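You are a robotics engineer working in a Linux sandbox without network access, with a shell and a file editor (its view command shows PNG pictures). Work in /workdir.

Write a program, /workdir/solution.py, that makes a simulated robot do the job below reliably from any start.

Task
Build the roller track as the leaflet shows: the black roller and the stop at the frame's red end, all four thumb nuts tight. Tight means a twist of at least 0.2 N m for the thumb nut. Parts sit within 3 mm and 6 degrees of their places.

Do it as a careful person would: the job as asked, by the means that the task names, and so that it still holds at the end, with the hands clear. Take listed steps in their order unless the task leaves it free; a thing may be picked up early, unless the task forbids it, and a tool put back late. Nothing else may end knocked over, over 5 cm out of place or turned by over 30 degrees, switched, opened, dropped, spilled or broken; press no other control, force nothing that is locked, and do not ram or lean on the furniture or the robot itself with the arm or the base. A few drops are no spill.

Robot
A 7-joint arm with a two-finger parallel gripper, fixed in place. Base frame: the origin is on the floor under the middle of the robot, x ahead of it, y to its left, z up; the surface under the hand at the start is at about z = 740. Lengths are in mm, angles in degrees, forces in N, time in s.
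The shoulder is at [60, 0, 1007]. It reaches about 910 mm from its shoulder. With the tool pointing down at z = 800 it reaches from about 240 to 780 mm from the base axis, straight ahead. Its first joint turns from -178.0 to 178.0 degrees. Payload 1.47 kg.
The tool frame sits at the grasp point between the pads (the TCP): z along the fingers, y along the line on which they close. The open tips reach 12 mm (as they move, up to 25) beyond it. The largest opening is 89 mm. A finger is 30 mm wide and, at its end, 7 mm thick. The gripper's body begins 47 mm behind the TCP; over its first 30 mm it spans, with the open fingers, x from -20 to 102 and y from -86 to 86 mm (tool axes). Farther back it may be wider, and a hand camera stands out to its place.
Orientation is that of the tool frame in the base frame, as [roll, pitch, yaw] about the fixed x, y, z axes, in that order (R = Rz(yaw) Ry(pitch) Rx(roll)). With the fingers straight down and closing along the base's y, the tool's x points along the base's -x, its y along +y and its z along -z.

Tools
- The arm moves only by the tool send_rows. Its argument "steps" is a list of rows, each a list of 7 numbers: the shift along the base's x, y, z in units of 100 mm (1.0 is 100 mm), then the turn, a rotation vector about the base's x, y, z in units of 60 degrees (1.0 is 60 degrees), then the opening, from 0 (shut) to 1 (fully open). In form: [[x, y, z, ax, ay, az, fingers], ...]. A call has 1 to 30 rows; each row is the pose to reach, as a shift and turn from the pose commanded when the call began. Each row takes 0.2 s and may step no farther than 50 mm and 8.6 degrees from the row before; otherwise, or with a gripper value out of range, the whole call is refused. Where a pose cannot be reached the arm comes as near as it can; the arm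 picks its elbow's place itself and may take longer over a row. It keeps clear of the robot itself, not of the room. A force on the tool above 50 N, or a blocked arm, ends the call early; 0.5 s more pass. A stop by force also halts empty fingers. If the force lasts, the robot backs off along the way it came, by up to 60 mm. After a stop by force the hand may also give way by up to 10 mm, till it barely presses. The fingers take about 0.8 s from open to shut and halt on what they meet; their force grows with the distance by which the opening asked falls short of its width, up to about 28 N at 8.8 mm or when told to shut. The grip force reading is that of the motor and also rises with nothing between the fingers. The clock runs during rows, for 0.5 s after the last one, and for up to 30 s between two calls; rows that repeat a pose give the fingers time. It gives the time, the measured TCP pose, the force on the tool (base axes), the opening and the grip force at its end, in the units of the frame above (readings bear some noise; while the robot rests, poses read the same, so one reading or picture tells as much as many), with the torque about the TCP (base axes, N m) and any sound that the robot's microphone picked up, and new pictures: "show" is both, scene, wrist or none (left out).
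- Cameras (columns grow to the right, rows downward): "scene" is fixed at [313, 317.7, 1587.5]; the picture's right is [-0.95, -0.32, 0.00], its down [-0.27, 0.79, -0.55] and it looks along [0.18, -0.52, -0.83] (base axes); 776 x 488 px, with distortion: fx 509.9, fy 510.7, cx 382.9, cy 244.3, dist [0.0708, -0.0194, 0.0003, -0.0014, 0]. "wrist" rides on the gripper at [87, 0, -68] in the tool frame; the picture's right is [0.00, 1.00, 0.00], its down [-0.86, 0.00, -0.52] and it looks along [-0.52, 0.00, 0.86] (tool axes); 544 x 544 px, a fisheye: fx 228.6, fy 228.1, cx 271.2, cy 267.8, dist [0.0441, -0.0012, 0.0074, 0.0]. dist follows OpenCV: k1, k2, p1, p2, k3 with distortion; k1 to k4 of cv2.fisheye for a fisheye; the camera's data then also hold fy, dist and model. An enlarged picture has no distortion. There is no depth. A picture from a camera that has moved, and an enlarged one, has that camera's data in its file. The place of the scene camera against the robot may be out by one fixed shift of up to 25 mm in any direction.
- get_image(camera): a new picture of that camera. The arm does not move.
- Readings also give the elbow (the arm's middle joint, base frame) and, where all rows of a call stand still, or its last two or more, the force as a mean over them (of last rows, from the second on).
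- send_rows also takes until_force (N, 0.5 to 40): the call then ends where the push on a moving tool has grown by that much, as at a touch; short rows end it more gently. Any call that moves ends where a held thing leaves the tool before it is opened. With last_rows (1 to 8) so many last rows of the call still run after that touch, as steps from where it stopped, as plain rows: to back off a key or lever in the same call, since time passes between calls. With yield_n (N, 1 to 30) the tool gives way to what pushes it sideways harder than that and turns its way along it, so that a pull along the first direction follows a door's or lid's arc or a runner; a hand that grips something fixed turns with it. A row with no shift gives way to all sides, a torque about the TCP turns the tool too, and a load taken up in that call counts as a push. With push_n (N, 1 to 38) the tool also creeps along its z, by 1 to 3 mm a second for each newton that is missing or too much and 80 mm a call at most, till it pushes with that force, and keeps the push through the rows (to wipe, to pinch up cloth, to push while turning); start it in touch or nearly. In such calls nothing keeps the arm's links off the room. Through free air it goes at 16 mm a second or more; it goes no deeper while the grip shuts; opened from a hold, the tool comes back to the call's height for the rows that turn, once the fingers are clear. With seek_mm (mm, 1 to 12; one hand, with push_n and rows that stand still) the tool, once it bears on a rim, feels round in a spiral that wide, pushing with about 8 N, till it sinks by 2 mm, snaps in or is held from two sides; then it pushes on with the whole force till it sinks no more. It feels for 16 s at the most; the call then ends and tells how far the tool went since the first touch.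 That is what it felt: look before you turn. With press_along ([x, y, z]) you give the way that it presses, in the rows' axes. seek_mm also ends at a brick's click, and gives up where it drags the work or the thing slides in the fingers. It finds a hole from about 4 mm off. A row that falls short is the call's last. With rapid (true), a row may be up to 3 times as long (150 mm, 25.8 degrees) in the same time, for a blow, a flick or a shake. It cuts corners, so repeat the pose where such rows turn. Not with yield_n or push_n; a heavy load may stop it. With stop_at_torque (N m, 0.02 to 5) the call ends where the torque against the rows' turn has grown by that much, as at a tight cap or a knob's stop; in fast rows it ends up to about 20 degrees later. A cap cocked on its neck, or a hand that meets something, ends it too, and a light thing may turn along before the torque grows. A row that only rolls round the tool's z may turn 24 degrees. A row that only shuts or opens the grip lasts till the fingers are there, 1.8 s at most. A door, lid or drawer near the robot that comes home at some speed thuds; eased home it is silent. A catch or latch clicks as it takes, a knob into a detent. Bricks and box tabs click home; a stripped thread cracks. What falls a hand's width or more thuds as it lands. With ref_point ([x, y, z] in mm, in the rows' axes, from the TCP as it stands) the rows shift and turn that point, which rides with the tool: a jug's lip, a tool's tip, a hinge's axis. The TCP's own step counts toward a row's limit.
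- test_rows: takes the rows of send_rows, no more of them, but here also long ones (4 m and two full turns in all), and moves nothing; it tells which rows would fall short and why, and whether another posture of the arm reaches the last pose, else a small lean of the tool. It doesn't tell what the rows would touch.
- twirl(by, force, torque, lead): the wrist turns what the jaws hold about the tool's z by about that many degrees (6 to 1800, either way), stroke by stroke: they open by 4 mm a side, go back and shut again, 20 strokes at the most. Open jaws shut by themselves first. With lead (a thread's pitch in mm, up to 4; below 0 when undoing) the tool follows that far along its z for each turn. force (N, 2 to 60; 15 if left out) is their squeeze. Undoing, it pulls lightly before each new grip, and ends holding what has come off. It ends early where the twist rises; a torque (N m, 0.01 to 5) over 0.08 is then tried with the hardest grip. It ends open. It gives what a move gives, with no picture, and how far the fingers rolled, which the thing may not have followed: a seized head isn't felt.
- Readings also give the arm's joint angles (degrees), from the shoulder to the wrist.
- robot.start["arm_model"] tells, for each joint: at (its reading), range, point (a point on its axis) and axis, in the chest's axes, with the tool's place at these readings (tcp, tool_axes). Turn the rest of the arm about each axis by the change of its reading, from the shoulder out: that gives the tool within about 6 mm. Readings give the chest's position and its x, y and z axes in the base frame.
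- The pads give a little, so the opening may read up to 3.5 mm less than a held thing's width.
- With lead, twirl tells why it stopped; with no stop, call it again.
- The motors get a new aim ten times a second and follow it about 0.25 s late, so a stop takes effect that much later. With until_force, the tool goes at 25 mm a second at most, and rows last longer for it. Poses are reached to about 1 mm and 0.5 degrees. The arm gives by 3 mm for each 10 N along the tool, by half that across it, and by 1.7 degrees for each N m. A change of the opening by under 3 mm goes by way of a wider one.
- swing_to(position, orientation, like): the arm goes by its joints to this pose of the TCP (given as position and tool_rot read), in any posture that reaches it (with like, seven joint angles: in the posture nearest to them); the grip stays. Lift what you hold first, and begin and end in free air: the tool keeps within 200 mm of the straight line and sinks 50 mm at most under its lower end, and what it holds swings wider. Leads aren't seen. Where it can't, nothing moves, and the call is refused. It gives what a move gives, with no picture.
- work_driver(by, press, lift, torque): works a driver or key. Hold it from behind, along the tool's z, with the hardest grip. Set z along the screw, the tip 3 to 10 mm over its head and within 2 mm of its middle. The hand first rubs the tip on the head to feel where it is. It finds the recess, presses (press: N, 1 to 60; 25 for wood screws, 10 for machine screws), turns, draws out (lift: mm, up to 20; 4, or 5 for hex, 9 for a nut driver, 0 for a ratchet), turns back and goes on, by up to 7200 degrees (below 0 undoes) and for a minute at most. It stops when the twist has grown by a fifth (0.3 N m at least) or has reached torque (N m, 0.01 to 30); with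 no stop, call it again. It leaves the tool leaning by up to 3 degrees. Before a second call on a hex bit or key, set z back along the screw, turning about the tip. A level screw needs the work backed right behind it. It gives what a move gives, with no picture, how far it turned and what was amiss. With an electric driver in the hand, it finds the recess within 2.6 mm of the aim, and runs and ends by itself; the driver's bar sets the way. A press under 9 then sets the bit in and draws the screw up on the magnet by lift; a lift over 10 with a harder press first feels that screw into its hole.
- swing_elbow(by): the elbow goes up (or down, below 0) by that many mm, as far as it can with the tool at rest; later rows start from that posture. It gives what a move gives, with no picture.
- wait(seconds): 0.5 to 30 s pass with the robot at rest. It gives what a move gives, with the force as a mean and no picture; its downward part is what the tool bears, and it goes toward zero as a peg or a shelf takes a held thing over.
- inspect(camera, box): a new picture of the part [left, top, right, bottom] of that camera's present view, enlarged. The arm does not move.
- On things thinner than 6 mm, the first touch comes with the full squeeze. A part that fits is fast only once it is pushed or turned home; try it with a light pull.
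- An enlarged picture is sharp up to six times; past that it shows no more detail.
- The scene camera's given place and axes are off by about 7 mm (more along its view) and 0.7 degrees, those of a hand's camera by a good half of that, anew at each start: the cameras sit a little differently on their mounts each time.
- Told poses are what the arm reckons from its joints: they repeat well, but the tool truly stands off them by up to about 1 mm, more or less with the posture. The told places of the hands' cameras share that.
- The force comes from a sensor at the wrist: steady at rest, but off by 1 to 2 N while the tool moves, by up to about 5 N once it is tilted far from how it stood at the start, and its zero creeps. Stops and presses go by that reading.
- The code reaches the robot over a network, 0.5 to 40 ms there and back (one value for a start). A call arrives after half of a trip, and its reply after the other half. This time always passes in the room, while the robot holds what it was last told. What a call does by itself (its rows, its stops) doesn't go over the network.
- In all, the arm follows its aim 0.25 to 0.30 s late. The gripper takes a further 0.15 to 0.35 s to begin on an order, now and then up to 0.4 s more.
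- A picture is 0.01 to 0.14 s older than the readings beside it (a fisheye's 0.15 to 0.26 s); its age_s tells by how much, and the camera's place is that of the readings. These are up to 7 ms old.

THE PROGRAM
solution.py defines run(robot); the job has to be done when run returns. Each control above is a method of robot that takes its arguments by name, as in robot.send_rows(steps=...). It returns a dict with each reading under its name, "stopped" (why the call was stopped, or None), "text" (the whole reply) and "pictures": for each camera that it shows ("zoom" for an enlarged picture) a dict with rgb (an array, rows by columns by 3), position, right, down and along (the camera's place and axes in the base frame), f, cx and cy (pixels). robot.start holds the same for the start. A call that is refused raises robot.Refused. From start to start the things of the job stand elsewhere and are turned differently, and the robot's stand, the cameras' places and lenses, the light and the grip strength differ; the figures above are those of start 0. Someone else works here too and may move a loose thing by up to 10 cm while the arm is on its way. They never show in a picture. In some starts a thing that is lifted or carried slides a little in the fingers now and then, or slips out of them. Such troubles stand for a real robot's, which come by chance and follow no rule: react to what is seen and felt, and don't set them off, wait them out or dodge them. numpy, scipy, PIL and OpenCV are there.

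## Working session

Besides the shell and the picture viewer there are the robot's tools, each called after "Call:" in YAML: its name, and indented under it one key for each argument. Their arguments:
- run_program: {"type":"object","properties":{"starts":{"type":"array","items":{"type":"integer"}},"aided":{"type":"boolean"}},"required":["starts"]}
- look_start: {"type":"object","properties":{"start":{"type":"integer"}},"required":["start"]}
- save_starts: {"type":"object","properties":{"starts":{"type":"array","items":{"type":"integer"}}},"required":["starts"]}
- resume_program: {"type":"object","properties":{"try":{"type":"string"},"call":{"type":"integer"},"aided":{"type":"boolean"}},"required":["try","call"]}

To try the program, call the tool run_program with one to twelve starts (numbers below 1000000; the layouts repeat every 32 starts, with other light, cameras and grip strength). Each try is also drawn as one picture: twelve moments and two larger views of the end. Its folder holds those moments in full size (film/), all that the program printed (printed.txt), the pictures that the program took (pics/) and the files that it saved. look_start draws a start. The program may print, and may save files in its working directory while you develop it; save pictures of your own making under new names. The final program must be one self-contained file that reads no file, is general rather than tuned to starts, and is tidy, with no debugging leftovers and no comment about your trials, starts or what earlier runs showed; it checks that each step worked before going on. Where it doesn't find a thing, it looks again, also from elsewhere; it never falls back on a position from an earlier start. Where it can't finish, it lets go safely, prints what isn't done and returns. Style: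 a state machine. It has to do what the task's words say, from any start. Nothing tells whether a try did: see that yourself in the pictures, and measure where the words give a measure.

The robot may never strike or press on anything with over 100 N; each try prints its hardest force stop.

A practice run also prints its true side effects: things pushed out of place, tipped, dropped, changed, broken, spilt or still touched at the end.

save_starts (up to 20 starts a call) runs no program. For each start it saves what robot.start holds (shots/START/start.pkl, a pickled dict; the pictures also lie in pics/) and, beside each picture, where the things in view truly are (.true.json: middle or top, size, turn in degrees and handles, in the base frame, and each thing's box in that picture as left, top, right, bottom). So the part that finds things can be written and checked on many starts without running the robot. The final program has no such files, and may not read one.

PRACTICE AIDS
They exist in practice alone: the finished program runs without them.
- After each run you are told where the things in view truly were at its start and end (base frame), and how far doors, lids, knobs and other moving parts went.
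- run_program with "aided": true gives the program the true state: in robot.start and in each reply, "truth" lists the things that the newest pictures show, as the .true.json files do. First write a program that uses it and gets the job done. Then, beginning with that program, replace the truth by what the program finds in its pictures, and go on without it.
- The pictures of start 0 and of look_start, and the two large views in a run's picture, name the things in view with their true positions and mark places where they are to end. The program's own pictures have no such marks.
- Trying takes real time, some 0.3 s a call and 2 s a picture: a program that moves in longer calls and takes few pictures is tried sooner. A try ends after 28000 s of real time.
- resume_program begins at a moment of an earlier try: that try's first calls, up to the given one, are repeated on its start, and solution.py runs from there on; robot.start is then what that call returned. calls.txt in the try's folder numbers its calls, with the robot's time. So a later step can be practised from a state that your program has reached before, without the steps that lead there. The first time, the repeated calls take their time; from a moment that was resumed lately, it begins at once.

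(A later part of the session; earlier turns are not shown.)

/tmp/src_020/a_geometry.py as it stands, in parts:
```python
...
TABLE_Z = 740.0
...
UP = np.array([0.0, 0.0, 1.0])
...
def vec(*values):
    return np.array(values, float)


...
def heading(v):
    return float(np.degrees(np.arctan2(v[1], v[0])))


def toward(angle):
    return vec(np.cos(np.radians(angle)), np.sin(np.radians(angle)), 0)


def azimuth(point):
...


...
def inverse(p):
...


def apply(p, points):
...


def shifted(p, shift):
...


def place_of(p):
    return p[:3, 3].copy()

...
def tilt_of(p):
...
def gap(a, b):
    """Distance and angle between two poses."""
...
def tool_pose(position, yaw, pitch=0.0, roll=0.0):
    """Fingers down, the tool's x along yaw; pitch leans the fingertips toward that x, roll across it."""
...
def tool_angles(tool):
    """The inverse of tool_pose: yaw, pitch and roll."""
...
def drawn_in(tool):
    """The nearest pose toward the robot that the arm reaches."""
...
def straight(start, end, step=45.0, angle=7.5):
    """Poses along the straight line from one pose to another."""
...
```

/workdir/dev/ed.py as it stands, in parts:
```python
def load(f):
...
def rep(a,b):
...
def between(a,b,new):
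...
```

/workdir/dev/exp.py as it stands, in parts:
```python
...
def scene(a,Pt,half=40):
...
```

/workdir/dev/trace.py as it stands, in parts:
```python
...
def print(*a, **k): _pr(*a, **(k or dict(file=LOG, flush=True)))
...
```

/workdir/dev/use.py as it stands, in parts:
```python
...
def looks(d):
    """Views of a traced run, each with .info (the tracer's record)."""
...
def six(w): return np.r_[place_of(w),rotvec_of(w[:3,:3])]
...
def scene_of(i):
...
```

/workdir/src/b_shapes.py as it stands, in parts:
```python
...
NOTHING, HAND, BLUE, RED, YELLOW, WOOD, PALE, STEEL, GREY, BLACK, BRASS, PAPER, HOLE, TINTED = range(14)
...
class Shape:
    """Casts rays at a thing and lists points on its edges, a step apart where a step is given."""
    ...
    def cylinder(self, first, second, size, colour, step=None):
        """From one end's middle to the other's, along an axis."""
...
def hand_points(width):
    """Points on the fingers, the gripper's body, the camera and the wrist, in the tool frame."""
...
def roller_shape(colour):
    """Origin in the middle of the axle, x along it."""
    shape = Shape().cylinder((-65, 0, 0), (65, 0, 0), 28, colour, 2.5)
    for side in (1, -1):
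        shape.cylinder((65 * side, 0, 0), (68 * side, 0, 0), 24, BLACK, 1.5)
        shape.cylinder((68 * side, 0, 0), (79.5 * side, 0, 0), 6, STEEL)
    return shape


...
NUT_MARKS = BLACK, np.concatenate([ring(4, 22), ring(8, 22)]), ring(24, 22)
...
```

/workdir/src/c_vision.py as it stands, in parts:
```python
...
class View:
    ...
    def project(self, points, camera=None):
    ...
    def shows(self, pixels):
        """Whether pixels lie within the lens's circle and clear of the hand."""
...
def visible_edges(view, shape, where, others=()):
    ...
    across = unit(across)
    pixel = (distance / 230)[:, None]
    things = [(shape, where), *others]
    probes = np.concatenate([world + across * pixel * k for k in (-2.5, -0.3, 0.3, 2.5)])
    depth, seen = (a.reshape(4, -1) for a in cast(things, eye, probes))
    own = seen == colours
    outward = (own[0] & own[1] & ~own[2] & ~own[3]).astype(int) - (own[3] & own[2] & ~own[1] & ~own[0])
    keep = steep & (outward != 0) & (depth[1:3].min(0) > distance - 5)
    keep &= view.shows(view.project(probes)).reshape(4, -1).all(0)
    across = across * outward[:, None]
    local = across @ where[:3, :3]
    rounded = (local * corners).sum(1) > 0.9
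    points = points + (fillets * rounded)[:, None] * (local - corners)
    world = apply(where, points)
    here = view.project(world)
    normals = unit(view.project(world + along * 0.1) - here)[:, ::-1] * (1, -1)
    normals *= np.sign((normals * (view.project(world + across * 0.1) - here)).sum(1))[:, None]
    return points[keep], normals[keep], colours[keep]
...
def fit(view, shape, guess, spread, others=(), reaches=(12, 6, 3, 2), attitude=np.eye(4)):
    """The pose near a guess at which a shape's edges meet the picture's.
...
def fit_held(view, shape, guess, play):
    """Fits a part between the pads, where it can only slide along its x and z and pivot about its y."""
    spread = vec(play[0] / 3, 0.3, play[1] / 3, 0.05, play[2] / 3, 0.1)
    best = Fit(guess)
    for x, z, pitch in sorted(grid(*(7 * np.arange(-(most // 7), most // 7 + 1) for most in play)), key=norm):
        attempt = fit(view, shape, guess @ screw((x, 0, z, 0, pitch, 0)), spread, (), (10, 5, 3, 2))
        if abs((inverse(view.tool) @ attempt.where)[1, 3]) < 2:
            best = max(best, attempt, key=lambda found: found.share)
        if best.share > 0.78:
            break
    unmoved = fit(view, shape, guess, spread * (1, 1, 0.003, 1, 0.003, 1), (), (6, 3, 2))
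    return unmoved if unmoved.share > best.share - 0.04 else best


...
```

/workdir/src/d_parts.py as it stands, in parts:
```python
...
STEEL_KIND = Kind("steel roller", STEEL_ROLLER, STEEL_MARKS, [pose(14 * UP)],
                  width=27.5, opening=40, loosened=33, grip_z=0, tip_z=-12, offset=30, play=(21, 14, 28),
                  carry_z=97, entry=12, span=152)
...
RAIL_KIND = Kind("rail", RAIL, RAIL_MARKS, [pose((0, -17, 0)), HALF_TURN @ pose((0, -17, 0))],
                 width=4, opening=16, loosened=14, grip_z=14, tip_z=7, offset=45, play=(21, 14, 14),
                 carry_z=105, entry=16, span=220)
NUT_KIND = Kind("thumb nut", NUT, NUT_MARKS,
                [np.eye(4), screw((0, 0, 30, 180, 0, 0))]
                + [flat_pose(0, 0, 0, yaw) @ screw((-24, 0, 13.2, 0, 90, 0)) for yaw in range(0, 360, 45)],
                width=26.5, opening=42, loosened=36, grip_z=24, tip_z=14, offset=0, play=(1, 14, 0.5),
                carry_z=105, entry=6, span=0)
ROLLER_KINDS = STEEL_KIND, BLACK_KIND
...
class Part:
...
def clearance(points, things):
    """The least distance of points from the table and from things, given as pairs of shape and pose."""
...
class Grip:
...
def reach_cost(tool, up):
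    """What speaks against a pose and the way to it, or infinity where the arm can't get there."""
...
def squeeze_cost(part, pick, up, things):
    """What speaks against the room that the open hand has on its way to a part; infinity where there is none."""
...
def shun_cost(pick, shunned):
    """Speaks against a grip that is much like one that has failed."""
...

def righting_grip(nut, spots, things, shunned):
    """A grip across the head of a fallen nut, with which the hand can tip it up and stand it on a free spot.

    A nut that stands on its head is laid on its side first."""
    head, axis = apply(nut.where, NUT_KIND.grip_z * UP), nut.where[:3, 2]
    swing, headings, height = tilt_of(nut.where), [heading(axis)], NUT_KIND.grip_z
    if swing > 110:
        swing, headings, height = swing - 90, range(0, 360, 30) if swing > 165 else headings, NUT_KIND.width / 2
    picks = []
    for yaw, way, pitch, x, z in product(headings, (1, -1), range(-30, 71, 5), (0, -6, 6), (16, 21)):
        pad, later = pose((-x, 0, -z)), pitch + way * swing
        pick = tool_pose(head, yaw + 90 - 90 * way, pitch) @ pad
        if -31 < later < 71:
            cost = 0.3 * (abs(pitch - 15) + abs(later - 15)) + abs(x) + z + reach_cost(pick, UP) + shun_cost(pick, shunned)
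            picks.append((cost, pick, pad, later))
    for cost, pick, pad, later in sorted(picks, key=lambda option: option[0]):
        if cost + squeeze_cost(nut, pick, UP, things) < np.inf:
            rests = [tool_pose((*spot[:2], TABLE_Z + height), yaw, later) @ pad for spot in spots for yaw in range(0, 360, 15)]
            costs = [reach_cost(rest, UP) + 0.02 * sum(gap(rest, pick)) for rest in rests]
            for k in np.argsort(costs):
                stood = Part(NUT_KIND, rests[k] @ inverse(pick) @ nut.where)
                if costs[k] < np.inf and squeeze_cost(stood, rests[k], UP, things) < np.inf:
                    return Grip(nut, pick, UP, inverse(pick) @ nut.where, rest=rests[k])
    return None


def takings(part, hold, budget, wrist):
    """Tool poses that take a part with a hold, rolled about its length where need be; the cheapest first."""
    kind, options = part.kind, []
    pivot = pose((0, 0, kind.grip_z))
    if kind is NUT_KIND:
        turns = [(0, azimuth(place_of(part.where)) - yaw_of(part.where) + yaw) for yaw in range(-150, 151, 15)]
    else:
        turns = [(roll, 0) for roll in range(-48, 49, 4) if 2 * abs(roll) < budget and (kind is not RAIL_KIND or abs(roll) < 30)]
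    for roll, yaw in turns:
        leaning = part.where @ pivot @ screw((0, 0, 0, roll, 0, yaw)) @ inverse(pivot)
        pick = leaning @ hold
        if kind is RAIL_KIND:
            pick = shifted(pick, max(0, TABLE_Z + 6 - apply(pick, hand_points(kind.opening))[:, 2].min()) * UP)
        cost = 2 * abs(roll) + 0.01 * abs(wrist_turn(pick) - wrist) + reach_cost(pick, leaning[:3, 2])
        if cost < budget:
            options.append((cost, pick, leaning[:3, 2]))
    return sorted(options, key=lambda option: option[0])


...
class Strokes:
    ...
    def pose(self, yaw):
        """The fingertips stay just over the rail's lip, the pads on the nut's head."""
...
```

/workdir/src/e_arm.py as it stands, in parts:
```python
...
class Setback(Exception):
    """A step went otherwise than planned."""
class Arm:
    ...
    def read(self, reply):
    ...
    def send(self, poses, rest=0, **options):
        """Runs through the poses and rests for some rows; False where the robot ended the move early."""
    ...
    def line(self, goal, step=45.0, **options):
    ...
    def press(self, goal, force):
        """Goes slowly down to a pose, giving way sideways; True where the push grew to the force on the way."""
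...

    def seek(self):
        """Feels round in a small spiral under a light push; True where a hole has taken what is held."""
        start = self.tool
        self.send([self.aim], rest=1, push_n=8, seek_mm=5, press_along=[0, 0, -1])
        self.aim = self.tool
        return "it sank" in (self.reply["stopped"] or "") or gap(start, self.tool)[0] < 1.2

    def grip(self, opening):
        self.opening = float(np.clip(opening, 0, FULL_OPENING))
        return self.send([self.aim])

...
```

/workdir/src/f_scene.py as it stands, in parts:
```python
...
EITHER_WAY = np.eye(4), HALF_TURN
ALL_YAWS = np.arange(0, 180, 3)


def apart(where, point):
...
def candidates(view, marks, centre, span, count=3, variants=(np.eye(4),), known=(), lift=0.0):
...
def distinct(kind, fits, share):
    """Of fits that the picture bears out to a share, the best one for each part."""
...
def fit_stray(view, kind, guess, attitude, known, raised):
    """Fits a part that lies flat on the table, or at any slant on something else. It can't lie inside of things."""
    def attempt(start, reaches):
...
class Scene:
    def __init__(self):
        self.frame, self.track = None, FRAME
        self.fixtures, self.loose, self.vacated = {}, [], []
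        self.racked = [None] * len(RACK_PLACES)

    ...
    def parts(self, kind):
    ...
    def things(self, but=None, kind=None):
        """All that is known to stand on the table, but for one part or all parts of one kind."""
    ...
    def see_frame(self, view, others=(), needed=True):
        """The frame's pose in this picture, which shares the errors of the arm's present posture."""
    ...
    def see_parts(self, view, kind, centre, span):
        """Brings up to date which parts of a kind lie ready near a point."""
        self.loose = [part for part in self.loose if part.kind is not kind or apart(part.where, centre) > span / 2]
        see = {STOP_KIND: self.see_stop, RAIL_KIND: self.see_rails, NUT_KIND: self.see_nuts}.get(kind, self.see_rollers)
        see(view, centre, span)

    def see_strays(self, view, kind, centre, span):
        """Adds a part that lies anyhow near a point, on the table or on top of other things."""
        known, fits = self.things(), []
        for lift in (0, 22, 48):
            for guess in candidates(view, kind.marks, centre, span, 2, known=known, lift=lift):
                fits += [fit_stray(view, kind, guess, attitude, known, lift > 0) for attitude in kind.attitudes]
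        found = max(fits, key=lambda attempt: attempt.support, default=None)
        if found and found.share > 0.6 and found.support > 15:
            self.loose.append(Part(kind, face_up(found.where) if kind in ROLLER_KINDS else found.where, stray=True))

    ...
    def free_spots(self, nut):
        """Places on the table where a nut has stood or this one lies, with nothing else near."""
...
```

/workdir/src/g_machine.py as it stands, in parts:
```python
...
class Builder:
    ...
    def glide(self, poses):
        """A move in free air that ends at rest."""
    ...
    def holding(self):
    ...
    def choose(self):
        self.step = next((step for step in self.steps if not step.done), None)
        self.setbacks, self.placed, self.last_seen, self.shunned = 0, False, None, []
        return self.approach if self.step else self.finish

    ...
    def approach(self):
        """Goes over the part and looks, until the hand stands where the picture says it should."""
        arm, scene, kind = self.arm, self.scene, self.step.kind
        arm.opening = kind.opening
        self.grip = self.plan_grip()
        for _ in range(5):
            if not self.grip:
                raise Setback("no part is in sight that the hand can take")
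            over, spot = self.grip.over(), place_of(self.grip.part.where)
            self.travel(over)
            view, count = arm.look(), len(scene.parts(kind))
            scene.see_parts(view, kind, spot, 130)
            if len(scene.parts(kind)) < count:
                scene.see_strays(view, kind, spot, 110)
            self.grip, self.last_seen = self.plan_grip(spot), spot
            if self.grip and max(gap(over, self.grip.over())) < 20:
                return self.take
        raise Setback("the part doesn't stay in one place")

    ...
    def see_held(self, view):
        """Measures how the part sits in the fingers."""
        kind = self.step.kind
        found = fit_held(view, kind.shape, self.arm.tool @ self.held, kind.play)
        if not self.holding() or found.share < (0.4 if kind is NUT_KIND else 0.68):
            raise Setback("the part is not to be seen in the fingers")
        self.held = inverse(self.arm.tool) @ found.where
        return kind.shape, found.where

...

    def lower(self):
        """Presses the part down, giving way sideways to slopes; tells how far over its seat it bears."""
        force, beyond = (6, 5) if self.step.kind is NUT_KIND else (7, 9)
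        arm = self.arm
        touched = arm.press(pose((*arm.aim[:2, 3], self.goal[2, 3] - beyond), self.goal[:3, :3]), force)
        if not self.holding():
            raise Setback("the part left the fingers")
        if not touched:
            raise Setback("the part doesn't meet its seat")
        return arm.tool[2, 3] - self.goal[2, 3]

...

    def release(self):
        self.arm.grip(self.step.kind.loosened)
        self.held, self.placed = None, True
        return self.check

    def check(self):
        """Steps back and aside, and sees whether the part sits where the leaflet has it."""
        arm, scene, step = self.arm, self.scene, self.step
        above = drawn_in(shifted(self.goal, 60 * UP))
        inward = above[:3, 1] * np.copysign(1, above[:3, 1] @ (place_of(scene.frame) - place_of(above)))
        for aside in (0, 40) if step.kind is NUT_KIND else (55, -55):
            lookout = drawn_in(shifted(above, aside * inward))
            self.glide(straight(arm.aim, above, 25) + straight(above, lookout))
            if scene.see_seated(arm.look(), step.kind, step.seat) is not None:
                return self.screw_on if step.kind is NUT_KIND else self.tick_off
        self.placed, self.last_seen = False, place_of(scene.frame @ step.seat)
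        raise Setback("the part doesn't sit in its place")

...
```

View /workdir/v/a.png

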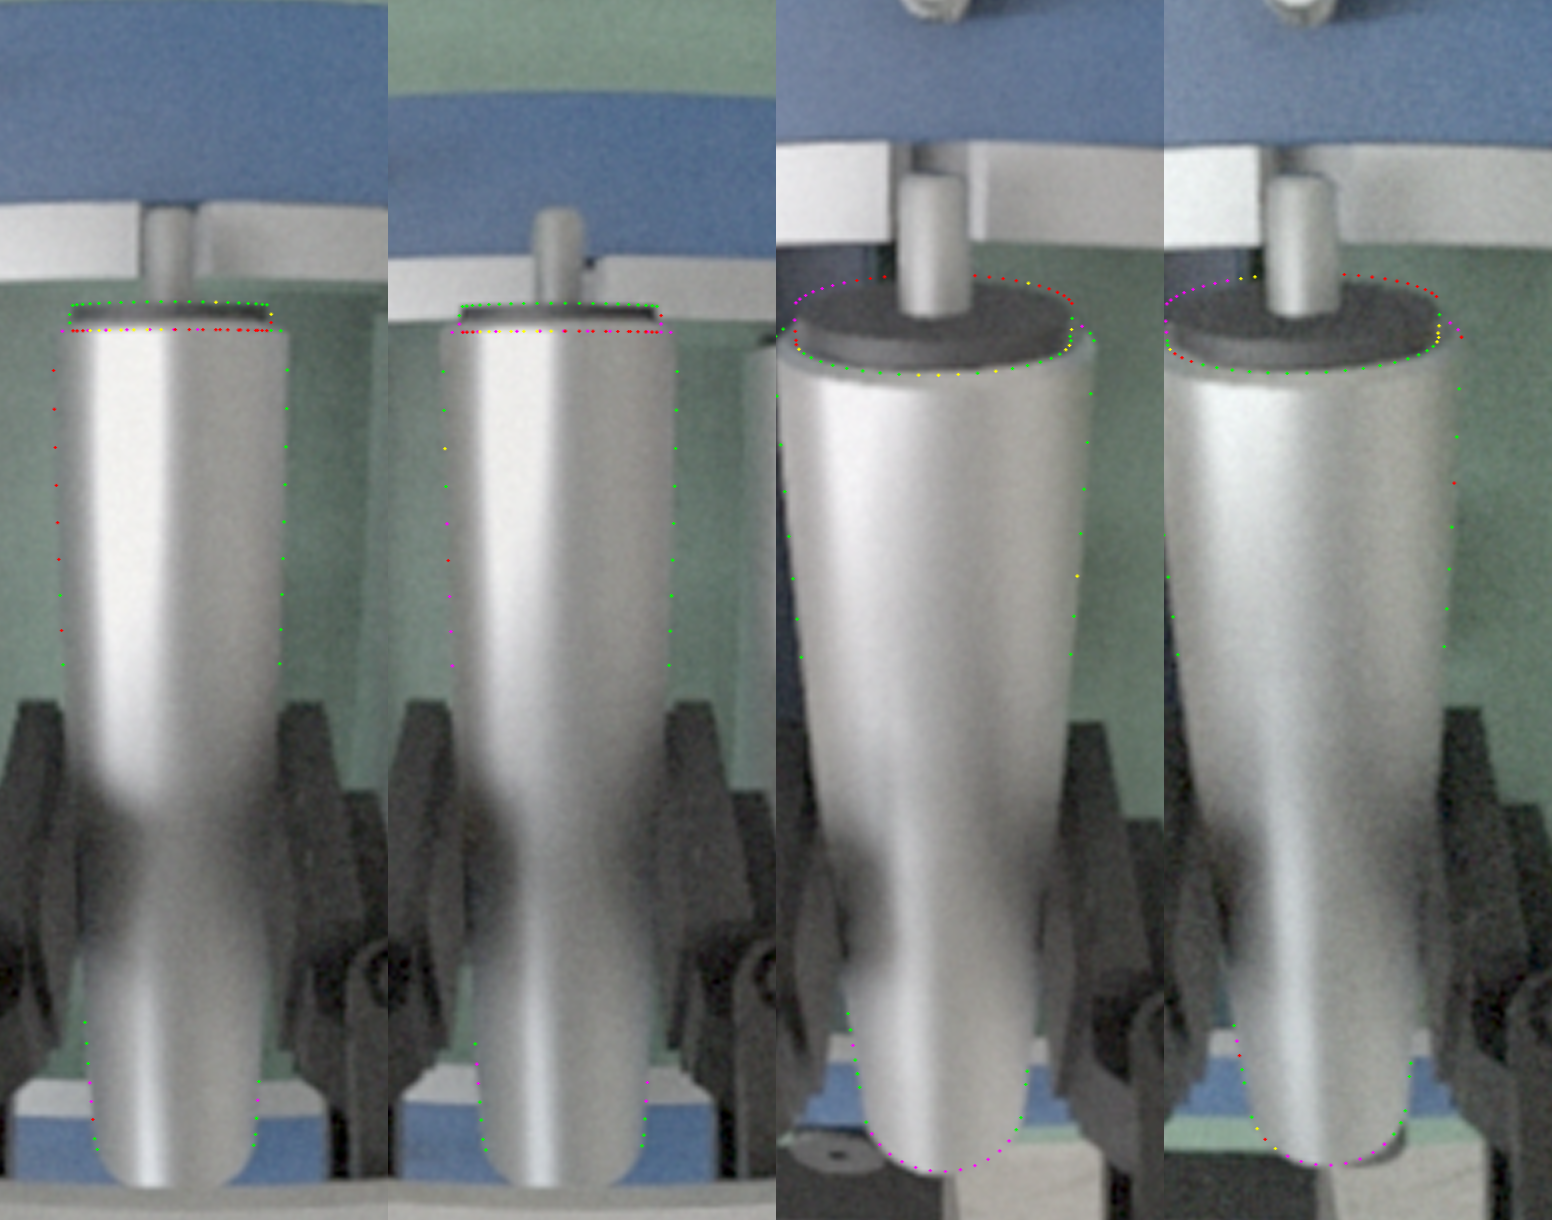

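```bash
cd /workdir && cat > /tmp/v4.py <<'EOF'
exec(open('/workdir/dev/use.py').read())
L=[]
for r in ('020_start0','020_start10','020_start14','021_start17','021_start19','021_start27','021_start22','021_start25','020_start8'):
    V=[v for v in looks(r) if v.info['state']=='align' and 'roller' in v.info['step']]
    L+=V[1:6:2] if r!='021_start27' else V[1:6:2]
    if r!='021_start27': L.append(V[6])
def shape(colour,cap,out,inn,body,half):
    s=Shape().cylinder((-half,0,0),(half,0,0),body,colour,2.5)
    for side in (1,-1):
        s.cylinder((inn*side,0,0),(out*side,0,0),cap,BLACK,1.5); s.cylinder((out*side,0,0),(79.5*side,0,0),6,STEEL)
        if inn>half: s.cylinder((half*side,0,0),(inn*side,0,0),body-2*(inn-half),colour)
    return s
def ev(*p):
    R=[]
    for v in L:
        c=BLACK if 'black' in v.info['step'] else STEEL
        f=fit(v,shape(c,*p),v.tool@v.info['held'],(7,.3,4,.05,9,.1),(),(5,3,2)); d=six(inverse(v.tool@v.info['held'])@f.where)
        R.append((c==BLACK,f.share,d[0],d[2],d[4]*np.sign((inverse(v.info['held']))[0,0])))
    R=np.array(R); print(p,'steel',R[R[:,0]==0,1:].mean(0),R[R[:,0]==0,1:].std(0),'min %.2f'%R[R[:,0]==0,1].min(),'black',R[R[:,0]==1,1:].mean(0))
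ev(24,68,65,28,65)
for cap in (23.5,23,22.4): ev(cap,68,65,28,65)
for half in (64.5,64): ev(23,68,65,28,half)
for out in (67.5,67): ev(23,out,65,28,64)
ev(23,68,65.5,28,64.5);ev(23,68,66,28,65)
EOF
python3 /tmp/v4.py
```

```text
(24, 68, 65, 28, 65) steel [ 0.83  0.12 -0.05  1.39] [0.07 0.58 0.99 0.43] min 0.65 black [ 0.94 -0.01 -0.08  0.21]
(23.5, 68, 65, 28, 65) steel [0.83 0.27 0.28 1.11] [0.07 0.59 0.97 0.46] min 0.68 black [ 0.93  0.11 -0.02  0.2 ]
(23, 68, 65, 28, 65) steel [0.82 0.4  0.51 0.8 ] [0.07 0.59 0.88 0.46] min 0.68 black [0.91 0.2  0.02 0.2 ]
(22.4, 68, 65, 28, 65) steel [0.79 0.54 0.7  0.45] [0.07 0.6  0.75 0.42] min 0.63 black [0.88 0.29 0.05 0.22]
(23, 68, 65, 28, 64.5) steel [0.81 0.41 0.57 0.83] [0.06 0.59 0.83 0.46] min 0.68 black [0.93 0.24 0.22 0.24]
(23, 68, 65, 28, 64) steel [0.8  0.4  0.59 0.86] [0.06 0.58 0.77 0.47] min 0.67 black [0.91 0.26 0.3  0.37]
(23, 67.5, 65, 28, 64) steel [0.83 1.01 1.12 0.02] [0.06 0.59 0.41 0.32] min 0.69 black [0.94 0.76 0.39 0.5 ]
(23, 67, 65, 28, 64) steel [ 0.82  1.59  1.71 -0.7 ] [0.07 0.6  0.41 0.25] min 0.69 black [0.93 1.22 0.43 0.65]
(23, 68, 65.5, 28, 64.5) steel [ 0.82  0.49  0.94 -0.06] [0.07 0.6  0.47 0.34] min 0.68 black [0.94 0.24 0.19 0.27]
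(23, 68, 66, 28, 65) steel [ 0.82  0.57  1.33 -0.88] [0.08 0.61 0.37 0.27] min 0.67 black [0.93 0.19 0.02 0.2 ]
```

```bash
cd /workdir && sed -i '/^ev(24,68/,$d' /tmp/v4.py && cat >> /tmp/v4.py <<'EOF'
ev(23.5,67.8,65.3,28,65.3);ev(23.5,67.8,65.3,28,64.5);ev(23.5,68,65.5,28,64.5);ev(23.5,68,65.5,28,64);ev(23.5,68,65.4,27.6,64.5)
EOF
python3 /tmp/v4.py
```

```text
(23.5, 67.8, 65.3, 28, 65.3) steel [0.83 0.51 0.55 0.23] [0.07 0.59 0.49 0.31] min 0.67 black [ 0.92  0.29 -0.06  0.19]
(23.5, 67.8, 65.3, 28, 64.5) steel [0.83 0.54 0.7  0.25] [0.07 0.59 0.47 0.31] min 0.70 black [0.96 0.35 0.21 0.28]
(23.5, 68, 65.5, 28, 64.5) steel [0.82 0.34 0.67 0.24] [0.06 0.59 0.49 0.31] min 0.70 black [0.95 0.16 0.18 0.23]
(23.5, 68, 65.5, 28, 64) steel [0.81 0.35 0.74 0.28] [0.07 0.59 0.45 0.31] min 0.68 black [0.92 0.16 0.25 0.38]
(23.5, 68, 65.4, 27.6, 64.5) steel [0.83 0.42 1.04 0.48] [0.07 0.58 0.72 0.41] min 0.69 black [ 0.95  0.31  0.93 -0.17]
```

```bash
cd /workdir && cat > /tmp/e2.py <<'EOF'
exec(open('/workdir/dev/ed.py').read())
load('b_shapes.py')
rep('''    shape = Shape().cylinder((-65, 0, 0), (65, 0, 0), 28, colour, 2.5)
    for side in (1, -1):
        shape.cylinder((65 * side, 0, 0), (68 * side, 0, 0), 24, BLACK, 1.5)
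''','''    shape = Shape().cylinder((-64.5, 0, 0), (64.5, 0, 0), 28, colour, 2.5)
    shape.cylinder((-65.5, 0, 0), (65.5, 0, 0), 26, colour)
    for side in (1, -1):
        shape.cylinder((65.5 * side, 0, 0), (68 * side, 0, 0), 23.5, BLACK, 1.5)
''')
load('c_vision.py')
rep('''    keep &= view.shows(view.project(probes)).reshape(4, -1).all(0)
''','''    keep &= view.shows(view.project(probes)).reshape(4, -1).all(0) & ((colours != STEEL) | (seen != BLACK).all(0))
''')
rep('''        if best.share > 0.78:
''','''        if best.share > (0.7 if gap(best.where, guess)[0] < 3 else 0.9):
''')
load('g_machine.py')
rep("fit_held(view, kind.shape, self.arm.tool @ self.held, kind.play)","fit_held(view, kind.shape, self.arm.tool @ self.grip.held, kind.play)")
rep("found.share < (0.4 if kind is NUT_KIND else 0.68)","found.share < {NUT_KIND: 0.4, STEEL_KIND: 0.55}.get(kind, 0.68)")
EOF
python3 /tmp/e2.py; (python3 dev/evroll.py seat > /tmp/o_seat.txt; python3 dev/evroll.py held 0 > /tmp/o_held.txt) & python3 dev/evroll.py pert > /tmp/o_pert.txt; wait; cat /tmp/o_seat.txt /tmp/o_held.txt /tmp/o_pert.txt
cat > /tmp/v5.py <<'EOF'
exec(open('/workdir/dev/use.py').read())
V=looks('021_start10')
for k in [43,44]+list(range(51,66)):
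    v=V[k]; i=v.info; S=scene_of(i); S.loose=[p for p in S.loose if not p.stray and apart(p.where,vec(270,-333,0))>20]; known=S.things(); fits=[]
    S.see_frame(v,needed=False); known=S.things()
    c=place_of(v.tool)+(30 if v.tool[2,3]>1000 else 50 if i['state']=='hunt' else 0)*toward(azimuth(place_of(v.tool))); span=300 if v.tool[2,3]>1000 else 200 if i['state']=='hunt' else 110
    for lift in (0,22,48):
        for g in candidates(v,NUT_MARKS,c,span,2,known=known,lift=lift):
            fits+=[fit_stray(v,NUT_KIND,g,a,known,lift>0) for a in NUT_KIND.attitudes]
    print(k,i['state'],*['%.2f s%.0f %s t%.0f d%.0f|'%(f.share,f.support,place_of(f.where).round(),tilt_of(f.where),gap(f.where,v.camera)[0]) for f in distinct(NUT_KIND,fits,0.5)[:3]])
EOF
python3 /tmp/v5.py
```

```text
0_start0 1s 0.79/0.55 0.78/0.58 0.71/0.52 0.78/0.67 0.91/0.72 0.83/0.75
0_start1 1s 0.74/0.47 0.70/0.61 0.78/0.50 0.75/0.60 0.89/0.70 0.92/0.81
0_start10 1s 0.88/0.85 0.86/0.76 0.67/0.71 0.69/0.61 0.76/0.63 0.73/0.61 0.76/0.62 0.68/0.70
0_start11 1s 0.85/0.68 0.78/0.61 0.86/0.59 0.91/0.69 0.94/0.92 0.97/0.92
0_start12 1s 0.84/0.65 0.67/0.58 0.63/0.71 0.78/0.68 0.81/0.49 0.88/0.91 0.93/0.95
0_start13 1s 0.88/0.61 0.92/0.65 0.91/0.67 0.91/0.70 0.92/0.74 0.93/0.76
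0_start14 1s 0.64/0.51 0.68/0.64 0.65/0.51 0.80/0.63 0.77/0.82 0.84/0.85
0_start23 1s 0.89/0.54 0.90/0.74 0.92/0.82 0.94/0.75 0.96/0.73 0.91/0.88 0.97/0.97
0_start3 2s 0.96/0.83 0.86/0.77 0.81/0.60 0.82/0.61 0.74/0.60 0.81/0.52 0.89/0.62 0.73/0.57
0_start4 1s 0.80/0.60 0.85/0.72 0.88/0.64 0.96/0.75 0.80/0.66 0.96/0.86 0.97/0.92
0_start8 1s 0.89/0.57 0.93/0.82 0.89/0.70 0.92/0.66 0.99/0.97 0.91/0.87
0_start9 1s 0.96/0.96 0.84/0.81 0.80/0.75 0.83/0.71 0.72/0.69 0.72/0.73 0.92/0.71 0.73/0.62
1_start10 1s 0.83/0.89 0.78/0.71 0.70/0.75 0.62/0.70 0.61/0.68 0.67/0.57 0.67/0.52 0.65/0.66
1_start12 1s 0.78/0.58 0.52/0.72 0.69/0.65 0.86/0.95 0.82/0.48 0.90/0.86 0.92/0.74
1_start17 1s 0.91/0.50 0.89/0.81 0.90/0.65 0.85/0.65 0.90/0.77 0.97/0.84
1_start18 1s 0.87/0.59 0.78/0.59 0.81/0.76 0.83/0.69 0.81/0.60 0.93/0.80 0.92/0.80
1_start19 1s 0.87/0.57 0.81/0.68 0.68/0.64 0.87/0.71 0.93/0.94 0.89/0.97
1_start21 1s 0.89/0.57 0.89/0.74 0.83/0.75 0.79/0.67 0.97/0.88 0.93/0.98
1_start22 1s 0.68/0.53 0.75/0.70 0.80/0.69 0.90/0.69 0.96/0.88 0.89/0.88
1_start24 1s 0.81/0.51 0.75/0.69 0.77/0.61 0.80/0.59 0.93/0.78 0.86/0.89
1_start25 1s 0.62/0.56 0.65/0.67 0.72/0.57 0.71/0.56 0.95/0.83 0.79/0.81
1_start26 1s 0.93/0.67 0.79/0.68 0.85/0.65 0.92/0.75 0.91/0.88 0.94/0.83
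1_start27 1s 0.99/0.77 0.86/0.76 0.76/0.65 0.73/0.49 0.63/0.62 0.78/0.68
1_start29 1s 0.88/0.64 0.72/0.67 0.87/0.70 0.85/0.57 0.96/0.78 0.91/0.82
0_start0 0s 0.81(-0.3 -0.0 0.0) 0.70(0.2 0.0 0.0) 0.79(-0.6 0.0 -0.0) 0.75(0.3 -0.0 0.0) 0.76(-0.1 0.0 0.0) 0.76(-0.2 0.0 0.0)
0_start10 0s 0.90(0.6 0.3 0.4) 0.88(1.0 0.0 0.0) 0.86(1.0 0.0 -0.0) 0.87(1.8 0.0 0.0) 0.90(0.9 0.0 -0.0) 0.85(0.1 0.0 0.0)
0_start12 0s 0.93(1.1 0.7 0.8) 0.72(0.7 -0.0 0.0) 0.79(1.3 -0.0 0.0) 0.82(1.1 0.0 0.0) 0.82(1.5 0.0 0.0) 0.82(1.4 0.0 0.0)
0_start14 0s 0.82(0.4 -0.0 0.0) 0.75(-0.2 0.0 0.0) 0.78(0.2 0.0 -0.0) 0.73(1.1 0.0 -0.0) 0.79(0.9 0.0 -0.0) 0.72(0.4 0.0 -0.0)
0_start3 0s 0.84(0.3 0.0 0.0) 0.83(1.6 -0.0 0.0) 0.80(1.0 0.0 0.0) 0.88(0.7 0.0 0.0) 0.85(0.2 0.0 -0.0) 0.83(-0.0 0.0 0.0)
0_start8 0s 0.85(1.0 0.0 0.0) 0.76(0.2 0.0 0.0) 0.84(0.3 0.0 0.0) 0.86(0.0 0.0 0.0) 0.79(-0.3 -0.0 0.0) 0.84(-0.0 0.0 0.0)
1_start10 0s 0.94(0.7 0.0 0.0) 0.90(1.1 0.0 0.0) 0.89(0.4 0.0 0.0) 0.91(0.9 0.0 0.0) 0.92(1.0 0.0 0.0) 0.85(0.5 0.0 0.0)
1_start17 0s 0.90(-0.4 0.0 0.0) 0.79(-0.2 0.8 0.4) 0.86(-0.7 0.0 0.0) 0.89(-0.3 0.0 -0.0) 0.85(-0.4 1.1 0.5) 0.90(-0.3 0.0 0.0)
1_start19 0s 0.88(0.8 0.0 0.0) 0.85(0.8 0.0 0.0) 0.88(0.7 0.0 0.0) 0.89(0.3 0.0 -0.0) 0.93(1.0 1.0 0.2) 0.93(1.2 0.0 0.0)
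1_start22 0s 0.88(0.5 1.1 0.3) 0.86(0.3 1.4 -0.3) 0.91(1.0 0.0 -0.0) 0.86(0.2 0.0 -0.0) 0.92(0.3 0.0 0.0) 0.91(1.1 1.0 0.1)
1_start25 0s 0.96(-0.4 0.8 0.4) 0.77(-0.3 0.0 0.0) 0.81(-0.7 0.0 0.0) 0.87(-0.4 0.0 0.0) 0.86(-0.1 0.0 0.0) 0.90(0.1 0.0 0.0)
1_start27 0s 0.77(0.2 -0.0 0.0) 0.77(-0.2 0.0 -0.0) 0.83(-0.9 0.0 0.0) 0.89(-0.4 0.0 0.0) 0.90(-0.8 0.0 0.0) 0.86(0.6 0.0 0.0)
0_start0 10s 0.71 0.78 0.78
0_start1 4s 0.86 0.97 0.90
0_start10 0s 0.91 0.93
0_start11 4s 0.80 0.92 0.92
0_start12 7s 0.86 0.84
0_start13 1s 0.93 0.84 0.91
0_start14 12s 0.75 0.78 0.77
0_start23 0s 0.91 0.91
0_start3 8s 0.87 0.90
0_start4 8s 0.86 0.89
0_start8 10s 0.81 0.87 0.86
0_start9 7s 0.80 0.88
1_start10 0s 0.91 0.91
1_start12 11s 0.91 0.85 0.80 0.80
1_start17 4s 0.79 0.90 0.90
1_start18 0s 0.87!(1 4 2)
1_start19 7s 0.88 0.91
1_start21 8s 0.83 0.91 0.89
1_start22 4s 0.87 0.90 0.91
1_start24 3s 0.84 0.90 0.95
1_start25 6s 0.84 0.89 0.91
1_start26 9s 0.90 0.88 0.89
1_start27 5s 0.82 0.90 0.88
1_start29 8s 0.82 0.89 0.88
43 approach 0.99 s80 [ 239. -271.  754.] t80 d218| 0.51 s15 [ 263. -312.  830.] t147 d133| 0.54 s8 [ 214. -256.  817.] t88 d202|
44 approach 0.58 s14 [ 218. -405.  852.] t118 d116| 0.57 s12 [ 190. -368.  802.] t119 d183|
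51 hunt 0.85 s80 [ 247. -325.  770.] t180 d224| 0.71 s22 [ 365. -259.  764.] t76 d205| 0.52 s12 [ 197. -186.  803.] t119 d245|
52 hunt 0.59 s30 [ 450. -393.  819.] t88 d163|
53 hunt 0.60 s36 [ 485. -498.  833.] t105 d488| 0.66 s26 [ 520. -487.  792.] t82 d529| 0.64 s20 [ 363. -212.  793.] t90 d445|
54 hunt 0.66 s17 [ 495. -472.  796.] t101 d439|
55 hunt
56 hunt 0.56 s11 [ 505. -283.  802.] t92 d490|
57 approach
58 hunt
59 hunt 0.59 s30 [ 439. -393.  819.] t86 d165| 0.74 s25 [ 488. -383.  753.] t90 d234| 0.52 s22 [ 462. -311.  840.] t106 d160|
60 hunt 0.67 s22 [ 360. -214.  793.] t84 d443| 0.60 s22 [ 367. -510.  801.] t83 d497|
61 hunt 0.52 s26 [ 497. -514.  826.] t82 d416|
62 hunt 0.55 s27 [ 417. -293.  794.] t49 d495|
63 hunt 1.00 s24 [ 512. -253.  787.] t13 d493|
64 hunt 0.60 s34 [ 418. -514.  820.] t100 d525| 0.56 s28 [ 392. -521.  802.] t93 d527| 0.81 s12 [-19. -51. 778.] t90 d575|
65 hunt 0.63 s38 [ 371. -489.  833.] t89 d460| 0.60 s34 [ 430. -485.  835.] t90 d488| 0.54 s30 [ 447. -480.  809.] t87 d519|
```

```bash
cd /workdir && cat > /tmp/e2.py <<'EOF'
exec(open('/workdir/dev/ed.py').read())
load('d_parts.py')
between('def righting_grip','def takings','''def righting_grip(nut, spots, things, shunned):
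    """A grip across the head of a fallen nut, with which the hand can tip it up and stand it on a free spot.

    A nut that stands on its head is laid on its side first."""
    head, swing = apply(nut.where, NUT_KIND.grip_z * UP), tilt_of(nut.where)
    headings = range(0, 360, 30) if swing > 165 else [heading(nut.where[:3, 2])]
    swing, height = (swing - 90, NUT_KIND.width / 2) if swing > 125 else (swing, NUT_KIND.grip_z)
    picks = []
    for way, pitch in product((1, -1), range(-30, 71, 5)):
        later = pitch + way * swing
        for yaw, x, z in product(headings if -31 < later < 71 else (), (0, -6, 6, -10, 10), (16, 20, 23)):
            pad = pose((-x, 0, -z))
            pick = tool_pose(head, yaw + 90 - 90 * way, pitch) @ pad
            cost = 0.3 * (abs(pitch - 15) + abs(later - 15)) + abs(x) + z + reach_cost(pick, UP)
            if cost < np.inf and clearance(apply(pick, hand_points(NUT_KIND.width)), ()) > 1.5:
                picks.append((cost + shun_cost(pick, shunned) + squeeze_cost(nut, pick, UP, things), pick, pad, later))
    for cost, pick, pad, later in sorted(picks, key=lambda option: option[0]):
        rests = [tool_pose((*spot[:2], TABLE_Z + height), yaw, later) @ pad for spot in spots for yaw in range(0, 360, 15)]
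        costs = [cost + reach_cost(rest, UP) + 0.02 * sum(gap(rest, pick)) for rest in rests]
        for k in np.argsort(costs):
            stood = Part(NUT_KIND, rests[k] @ inverse(pick) @ nut.where)
            if costs[k] < np.inf and squeeze_cost(stood, rests[k], UP, things) < 6:
                if tilt_of(stood.where) < 25 or righting_grip(stood, spots, things, ()):
                    return Grip(nut, pick, UP, inverse(pick) @ nut.where, rest=rests[k])
    return None


''')
load('f_scene.py')
rep('''        self.loose = [part for part in self.loose if part.kind is not kind or apart(part.where, centre) > span / 2]
''','''        self.loose = [part for part in self.loose if part.kind is not kind or apart(part.where, centre) > span / 2
                      or part.stray and gap(part.where, view.camera)[0] > CLOSE]
''')
rep('''        found = max(fits, key=lambda attempt: attempt.support, default=None)
        if found and found.share > 0.6 and found.support > 15:
''','''        fits = [found for found in fits if found.share > (0.78 if kind is NUT_KIND else 0.6) and found.support > 15]
        fits = [found for found in fits if gap(found.where, view.camera)[0] < CLOSE
                or all(apart(found.where, spot) > 30 for spot in self.mirages)]
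        if fits:
            found = max(fits, key=lambda attempt: attempt.support)
''')
rep('''ALL_YAWS = np.arange(0, 180, 3)
''','''ALL_YAWS = np.arange(0, 180, 3)
CLOSE = 300.0
''')
rep('''        self.fixtures, self.loose, self.vacated = {}, [], []
''','''        self.fixtures, self.loose = {}, []
        self.vacated = []       # where nuts have stood
        self.mirages = []       # where a part seemed to lie, but a close look showed none
''')
load('g_machine.py')
rep('''                scene.see_strays(view, kind, spot, 110)
''','''                scene.see_strays(view, kind, spot, 110)
            if len(scene.parts(kind)) < count:
                scene.mirages.append(spot)
''')
rep('''        self.setbacks, self.placed, self.last_seen, self.shunned = 0, False, None, []
''','''        self.setbacks, self.placed, self.last_seen, self.shunned, self.scene.mirages = 0, False, None, [], []
''')
rep('''        above = drawn_in(shifted(self.goal, 60 * UP))
        inward = above[:3, 1] * np.copysign(1, above[:3, 1] @ (place_of(scene.frame) - place_of(above)))
        for aside in (0, 40) if step.kind is NUT_KIND else (55, -55):
            lookout = drawn_in(shifted(above, aside * inward))
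''','''        above = drawn_in(shifted(self.goal, 60 * UP))
        inward = above[:3, 1] * np.copysign(1, above[:3, 1] @ (place_of(scene.frame) - place_of(above)))
        back = -50 * toward(tool_angles(above)[0]) * (step.kind in ROLLER_KINDS)
        for aside in (0, 40) if step.kind is NUT_KIND else (55, -55):
            lookout = drawn_in(shifted(above, aside * inward + back))
''')
between('''    def lower(self):''','''    def release(self):''','''    def lower(self, force):
        """Presses the part down, giving way sideways to slopes; tells how far over its seat it bears."""
        arm, beyond = self.arm, 5 if self.step.kind is NUT_KIND else 9
        touched = arm.press(pose((*arm.aim[:2, 3], self.goal[2, 3] - beyond), self.goal[:3, :3]), force)
        if not self.holding():
            raise Setback("the part left the fingers")
        if not touched:
            raise Setback("the part doesn't meet its seat")
        return arm.tool[2, 3] - self.goal[2, 3]

    def insert(self):
        arm, kind, goal = self.arm, self.step.kind, self.goal
        above = drawn_in(shifted(goal, self.step.lookout[2] * UP))
        self.glide(straight(arm.aim, above) + straight(above, shifted(goal, (kind.entry + 4) * UP)))
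        leeway = 2.8 if kind in (NUT_KIND, RAIL_KIND) else 4.5
        if self.lower(6.5) < leeway or self.lower(11) < leeway:
            return self.release
        if kind in (NUT_KIND, RAIL_KIND):
            return self.feel
        raise Setback("the part doesn't go onto its seat")

    def feel(self):
        """Feels for the studs. A rail that one stud has taken is swayed about it until the other does too."""
        arm = self.arm
        if self.step.kind is NUT_KIND:
            arm.seek()
            if not -4 < self.lower(6.5) < 2.8 or apart(arm.tool, place_of(self.goal)) > 5:
                raise Setback("the nut doesn't go onto its stud")
            return self.release
        if arm.tool[2, 3] - self.goal[2, 3] > 11.5:
            arm.seek()
        height, middle = self.lower(8), place_of(arm.aim)
        for aside in (1.5, -1.5, 3, -3):
            if height > 2.8:
                arm.line(pose(middle + aside * arm.aim[:3, 1] - UP, self.goal[:3, :3]), 1.0, until_force=8)
                height = self.lower(8)
        if height > 4.5:
            raise Setback("the rail doesn't go over its studs")
        return self.release

''')
load('e_arm.py')
between('''    def seek(self):''','''    def grip(''','''    def seek(self):
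        """Feels round for a hole, in a small spiral under a light push."""
        self.send([self.aim], rest=1, push_n=8, seek_mm=5, press_along=[0, 0, -1])
        self.aim = self.tool

''')
EOF
python3 /tmp/e2.py; cat > /tmp/v6.py <<'EOF'
exec(open('/workdir/dev/use.py').read())
V=looks('021_start10'); i=V[52].info; S=scene_of(i); S.vacated=i['vacated']
p=S.parts(NUT_KIND)[0]; print(p.where, S.free_spots(p))
for n in range(2):
    t=time.time(); g=righting_grip(p,S.free_spots(p),S.things(p),[]); print(time.time()-t)
    print(place_of(g.pick),np.round(tool_angles(g.pick)),place_of(g.rest),np.round(tool_angles(g.rest)),place_of(g.held))
    p.where=g.rest@g.held; print(place_of(p.where),tilt_of(p.where))
EOF
python3 /tmp/v6.py; python3 dev/snap.py 021_start10 50; grep -n "#36[0-4] " runs/021_start10/log.txt | cut -c1-80; sed -n 358,366p runs/021_start10/calls.txt | cut -c1-150
```

```text
[[   1.     -0.01   -0.    246.65]
 [  -0.01   -1.      0.   -324.67]
 [  -0.     -0.     -1.    770.  ]
 [   0.      0.      0.      1.  ]] [array([ 250.58, -400.66,  740.  ]), array([ 233.59, -483.12,  740.  ]), array([ 246.65, -324.67,  746.  ])]
10.224292755126953
call 307 check thumb nut on the near rail at the red end
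574:  #360 t687.5 n5 rapid=True [ 326.5 -263.6  839.7] [75.5 -0.1  0. ] e [ 0.7 
575:  #361 t688.8 n2  [ 326.1 -262.9  869.1] [75.4 -0.1  0. ] e [ 0.3  0.1 -0.1]
580:  #362 t689.5 n1  [ 326.1 -262.8  868.9] [75.4 -0.1  0. ] e [ 0.2  0.2 -0.3]
581:  #363 t691.1 n3  [ 325.7 -263.   919.1] [75.4 -0.1  0. ] e [-0.2 -0.  -0.1]
583:  #364 t695.6 n18  [ 290.4 -227.8  890.3] [-44.5   1.9  -0.1] e [-0.1 -0.   
358 684.6 s send_rows
359 685.7 s send_rows
360 687.5 s send_rows
361 688.8 s send_rows
362 689.5 s send_rows
363 691.1 s send_rows
364 695.6 s send_rows
365 695.7 s get_image
366 708.8 s send_rowsTraceback (most recent call last):
  File "/tmp/v6.py", line 6, in <module>
    print(place_of(g.pick),np.round(tool_angles(g.pick)),place_of(g.rest),np.round(tool_angles(g.rest)),place_of(g.held))
                   ^^^^^^
AttributeError: 'NoneType' object has no attribute 'pick'
```

```bash
cd /workdir; ls; wc -l src/*; cat /tmp/v6.py; cat dev/build.sh
```

```text
dev
pics
runs
shots
solution.py
src
start0
v
  167 src/a_geometry.py
  210 src/b_shapes.py
  296 src/c_vision.py
  268 src/d_parts.py
   84 src/e_arm.py
  227 src/f_scene.py
  407 src/g_machine.py
 1659 total
exec(open('/workdir/dev/use.py').read())
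V=looks('021_start10'); i=V[52].info; S=scene_of(i); S.vacated=i['vacated']
p=S.parts(NUT_KIND)[0]; print(p.where, S.free_spots(p))
for n in range(2):
    t=time.time(); g=righting_grip(p,S.free_spots(p),S.things(p),[]); print(time.time()-t)
    print(place_of(g.pick),np.round(tool_angles(g.pick)),place_of(g.rest),np.round(tool_angles(g.rest)),place_of(g.held))
    p.where=g.rest@g.held; print(place_of(p.where),tilt_of(p.where))
#!/bin/bash
# build.sh [extra files]: solution.py from src, with practice-only files appended
cd /workdir; cat src/*.py "$@" > solution.py; python3 -c "import ast;ast.parse(open('/workdir/solution.py').read())" && wc -l solution.py
```

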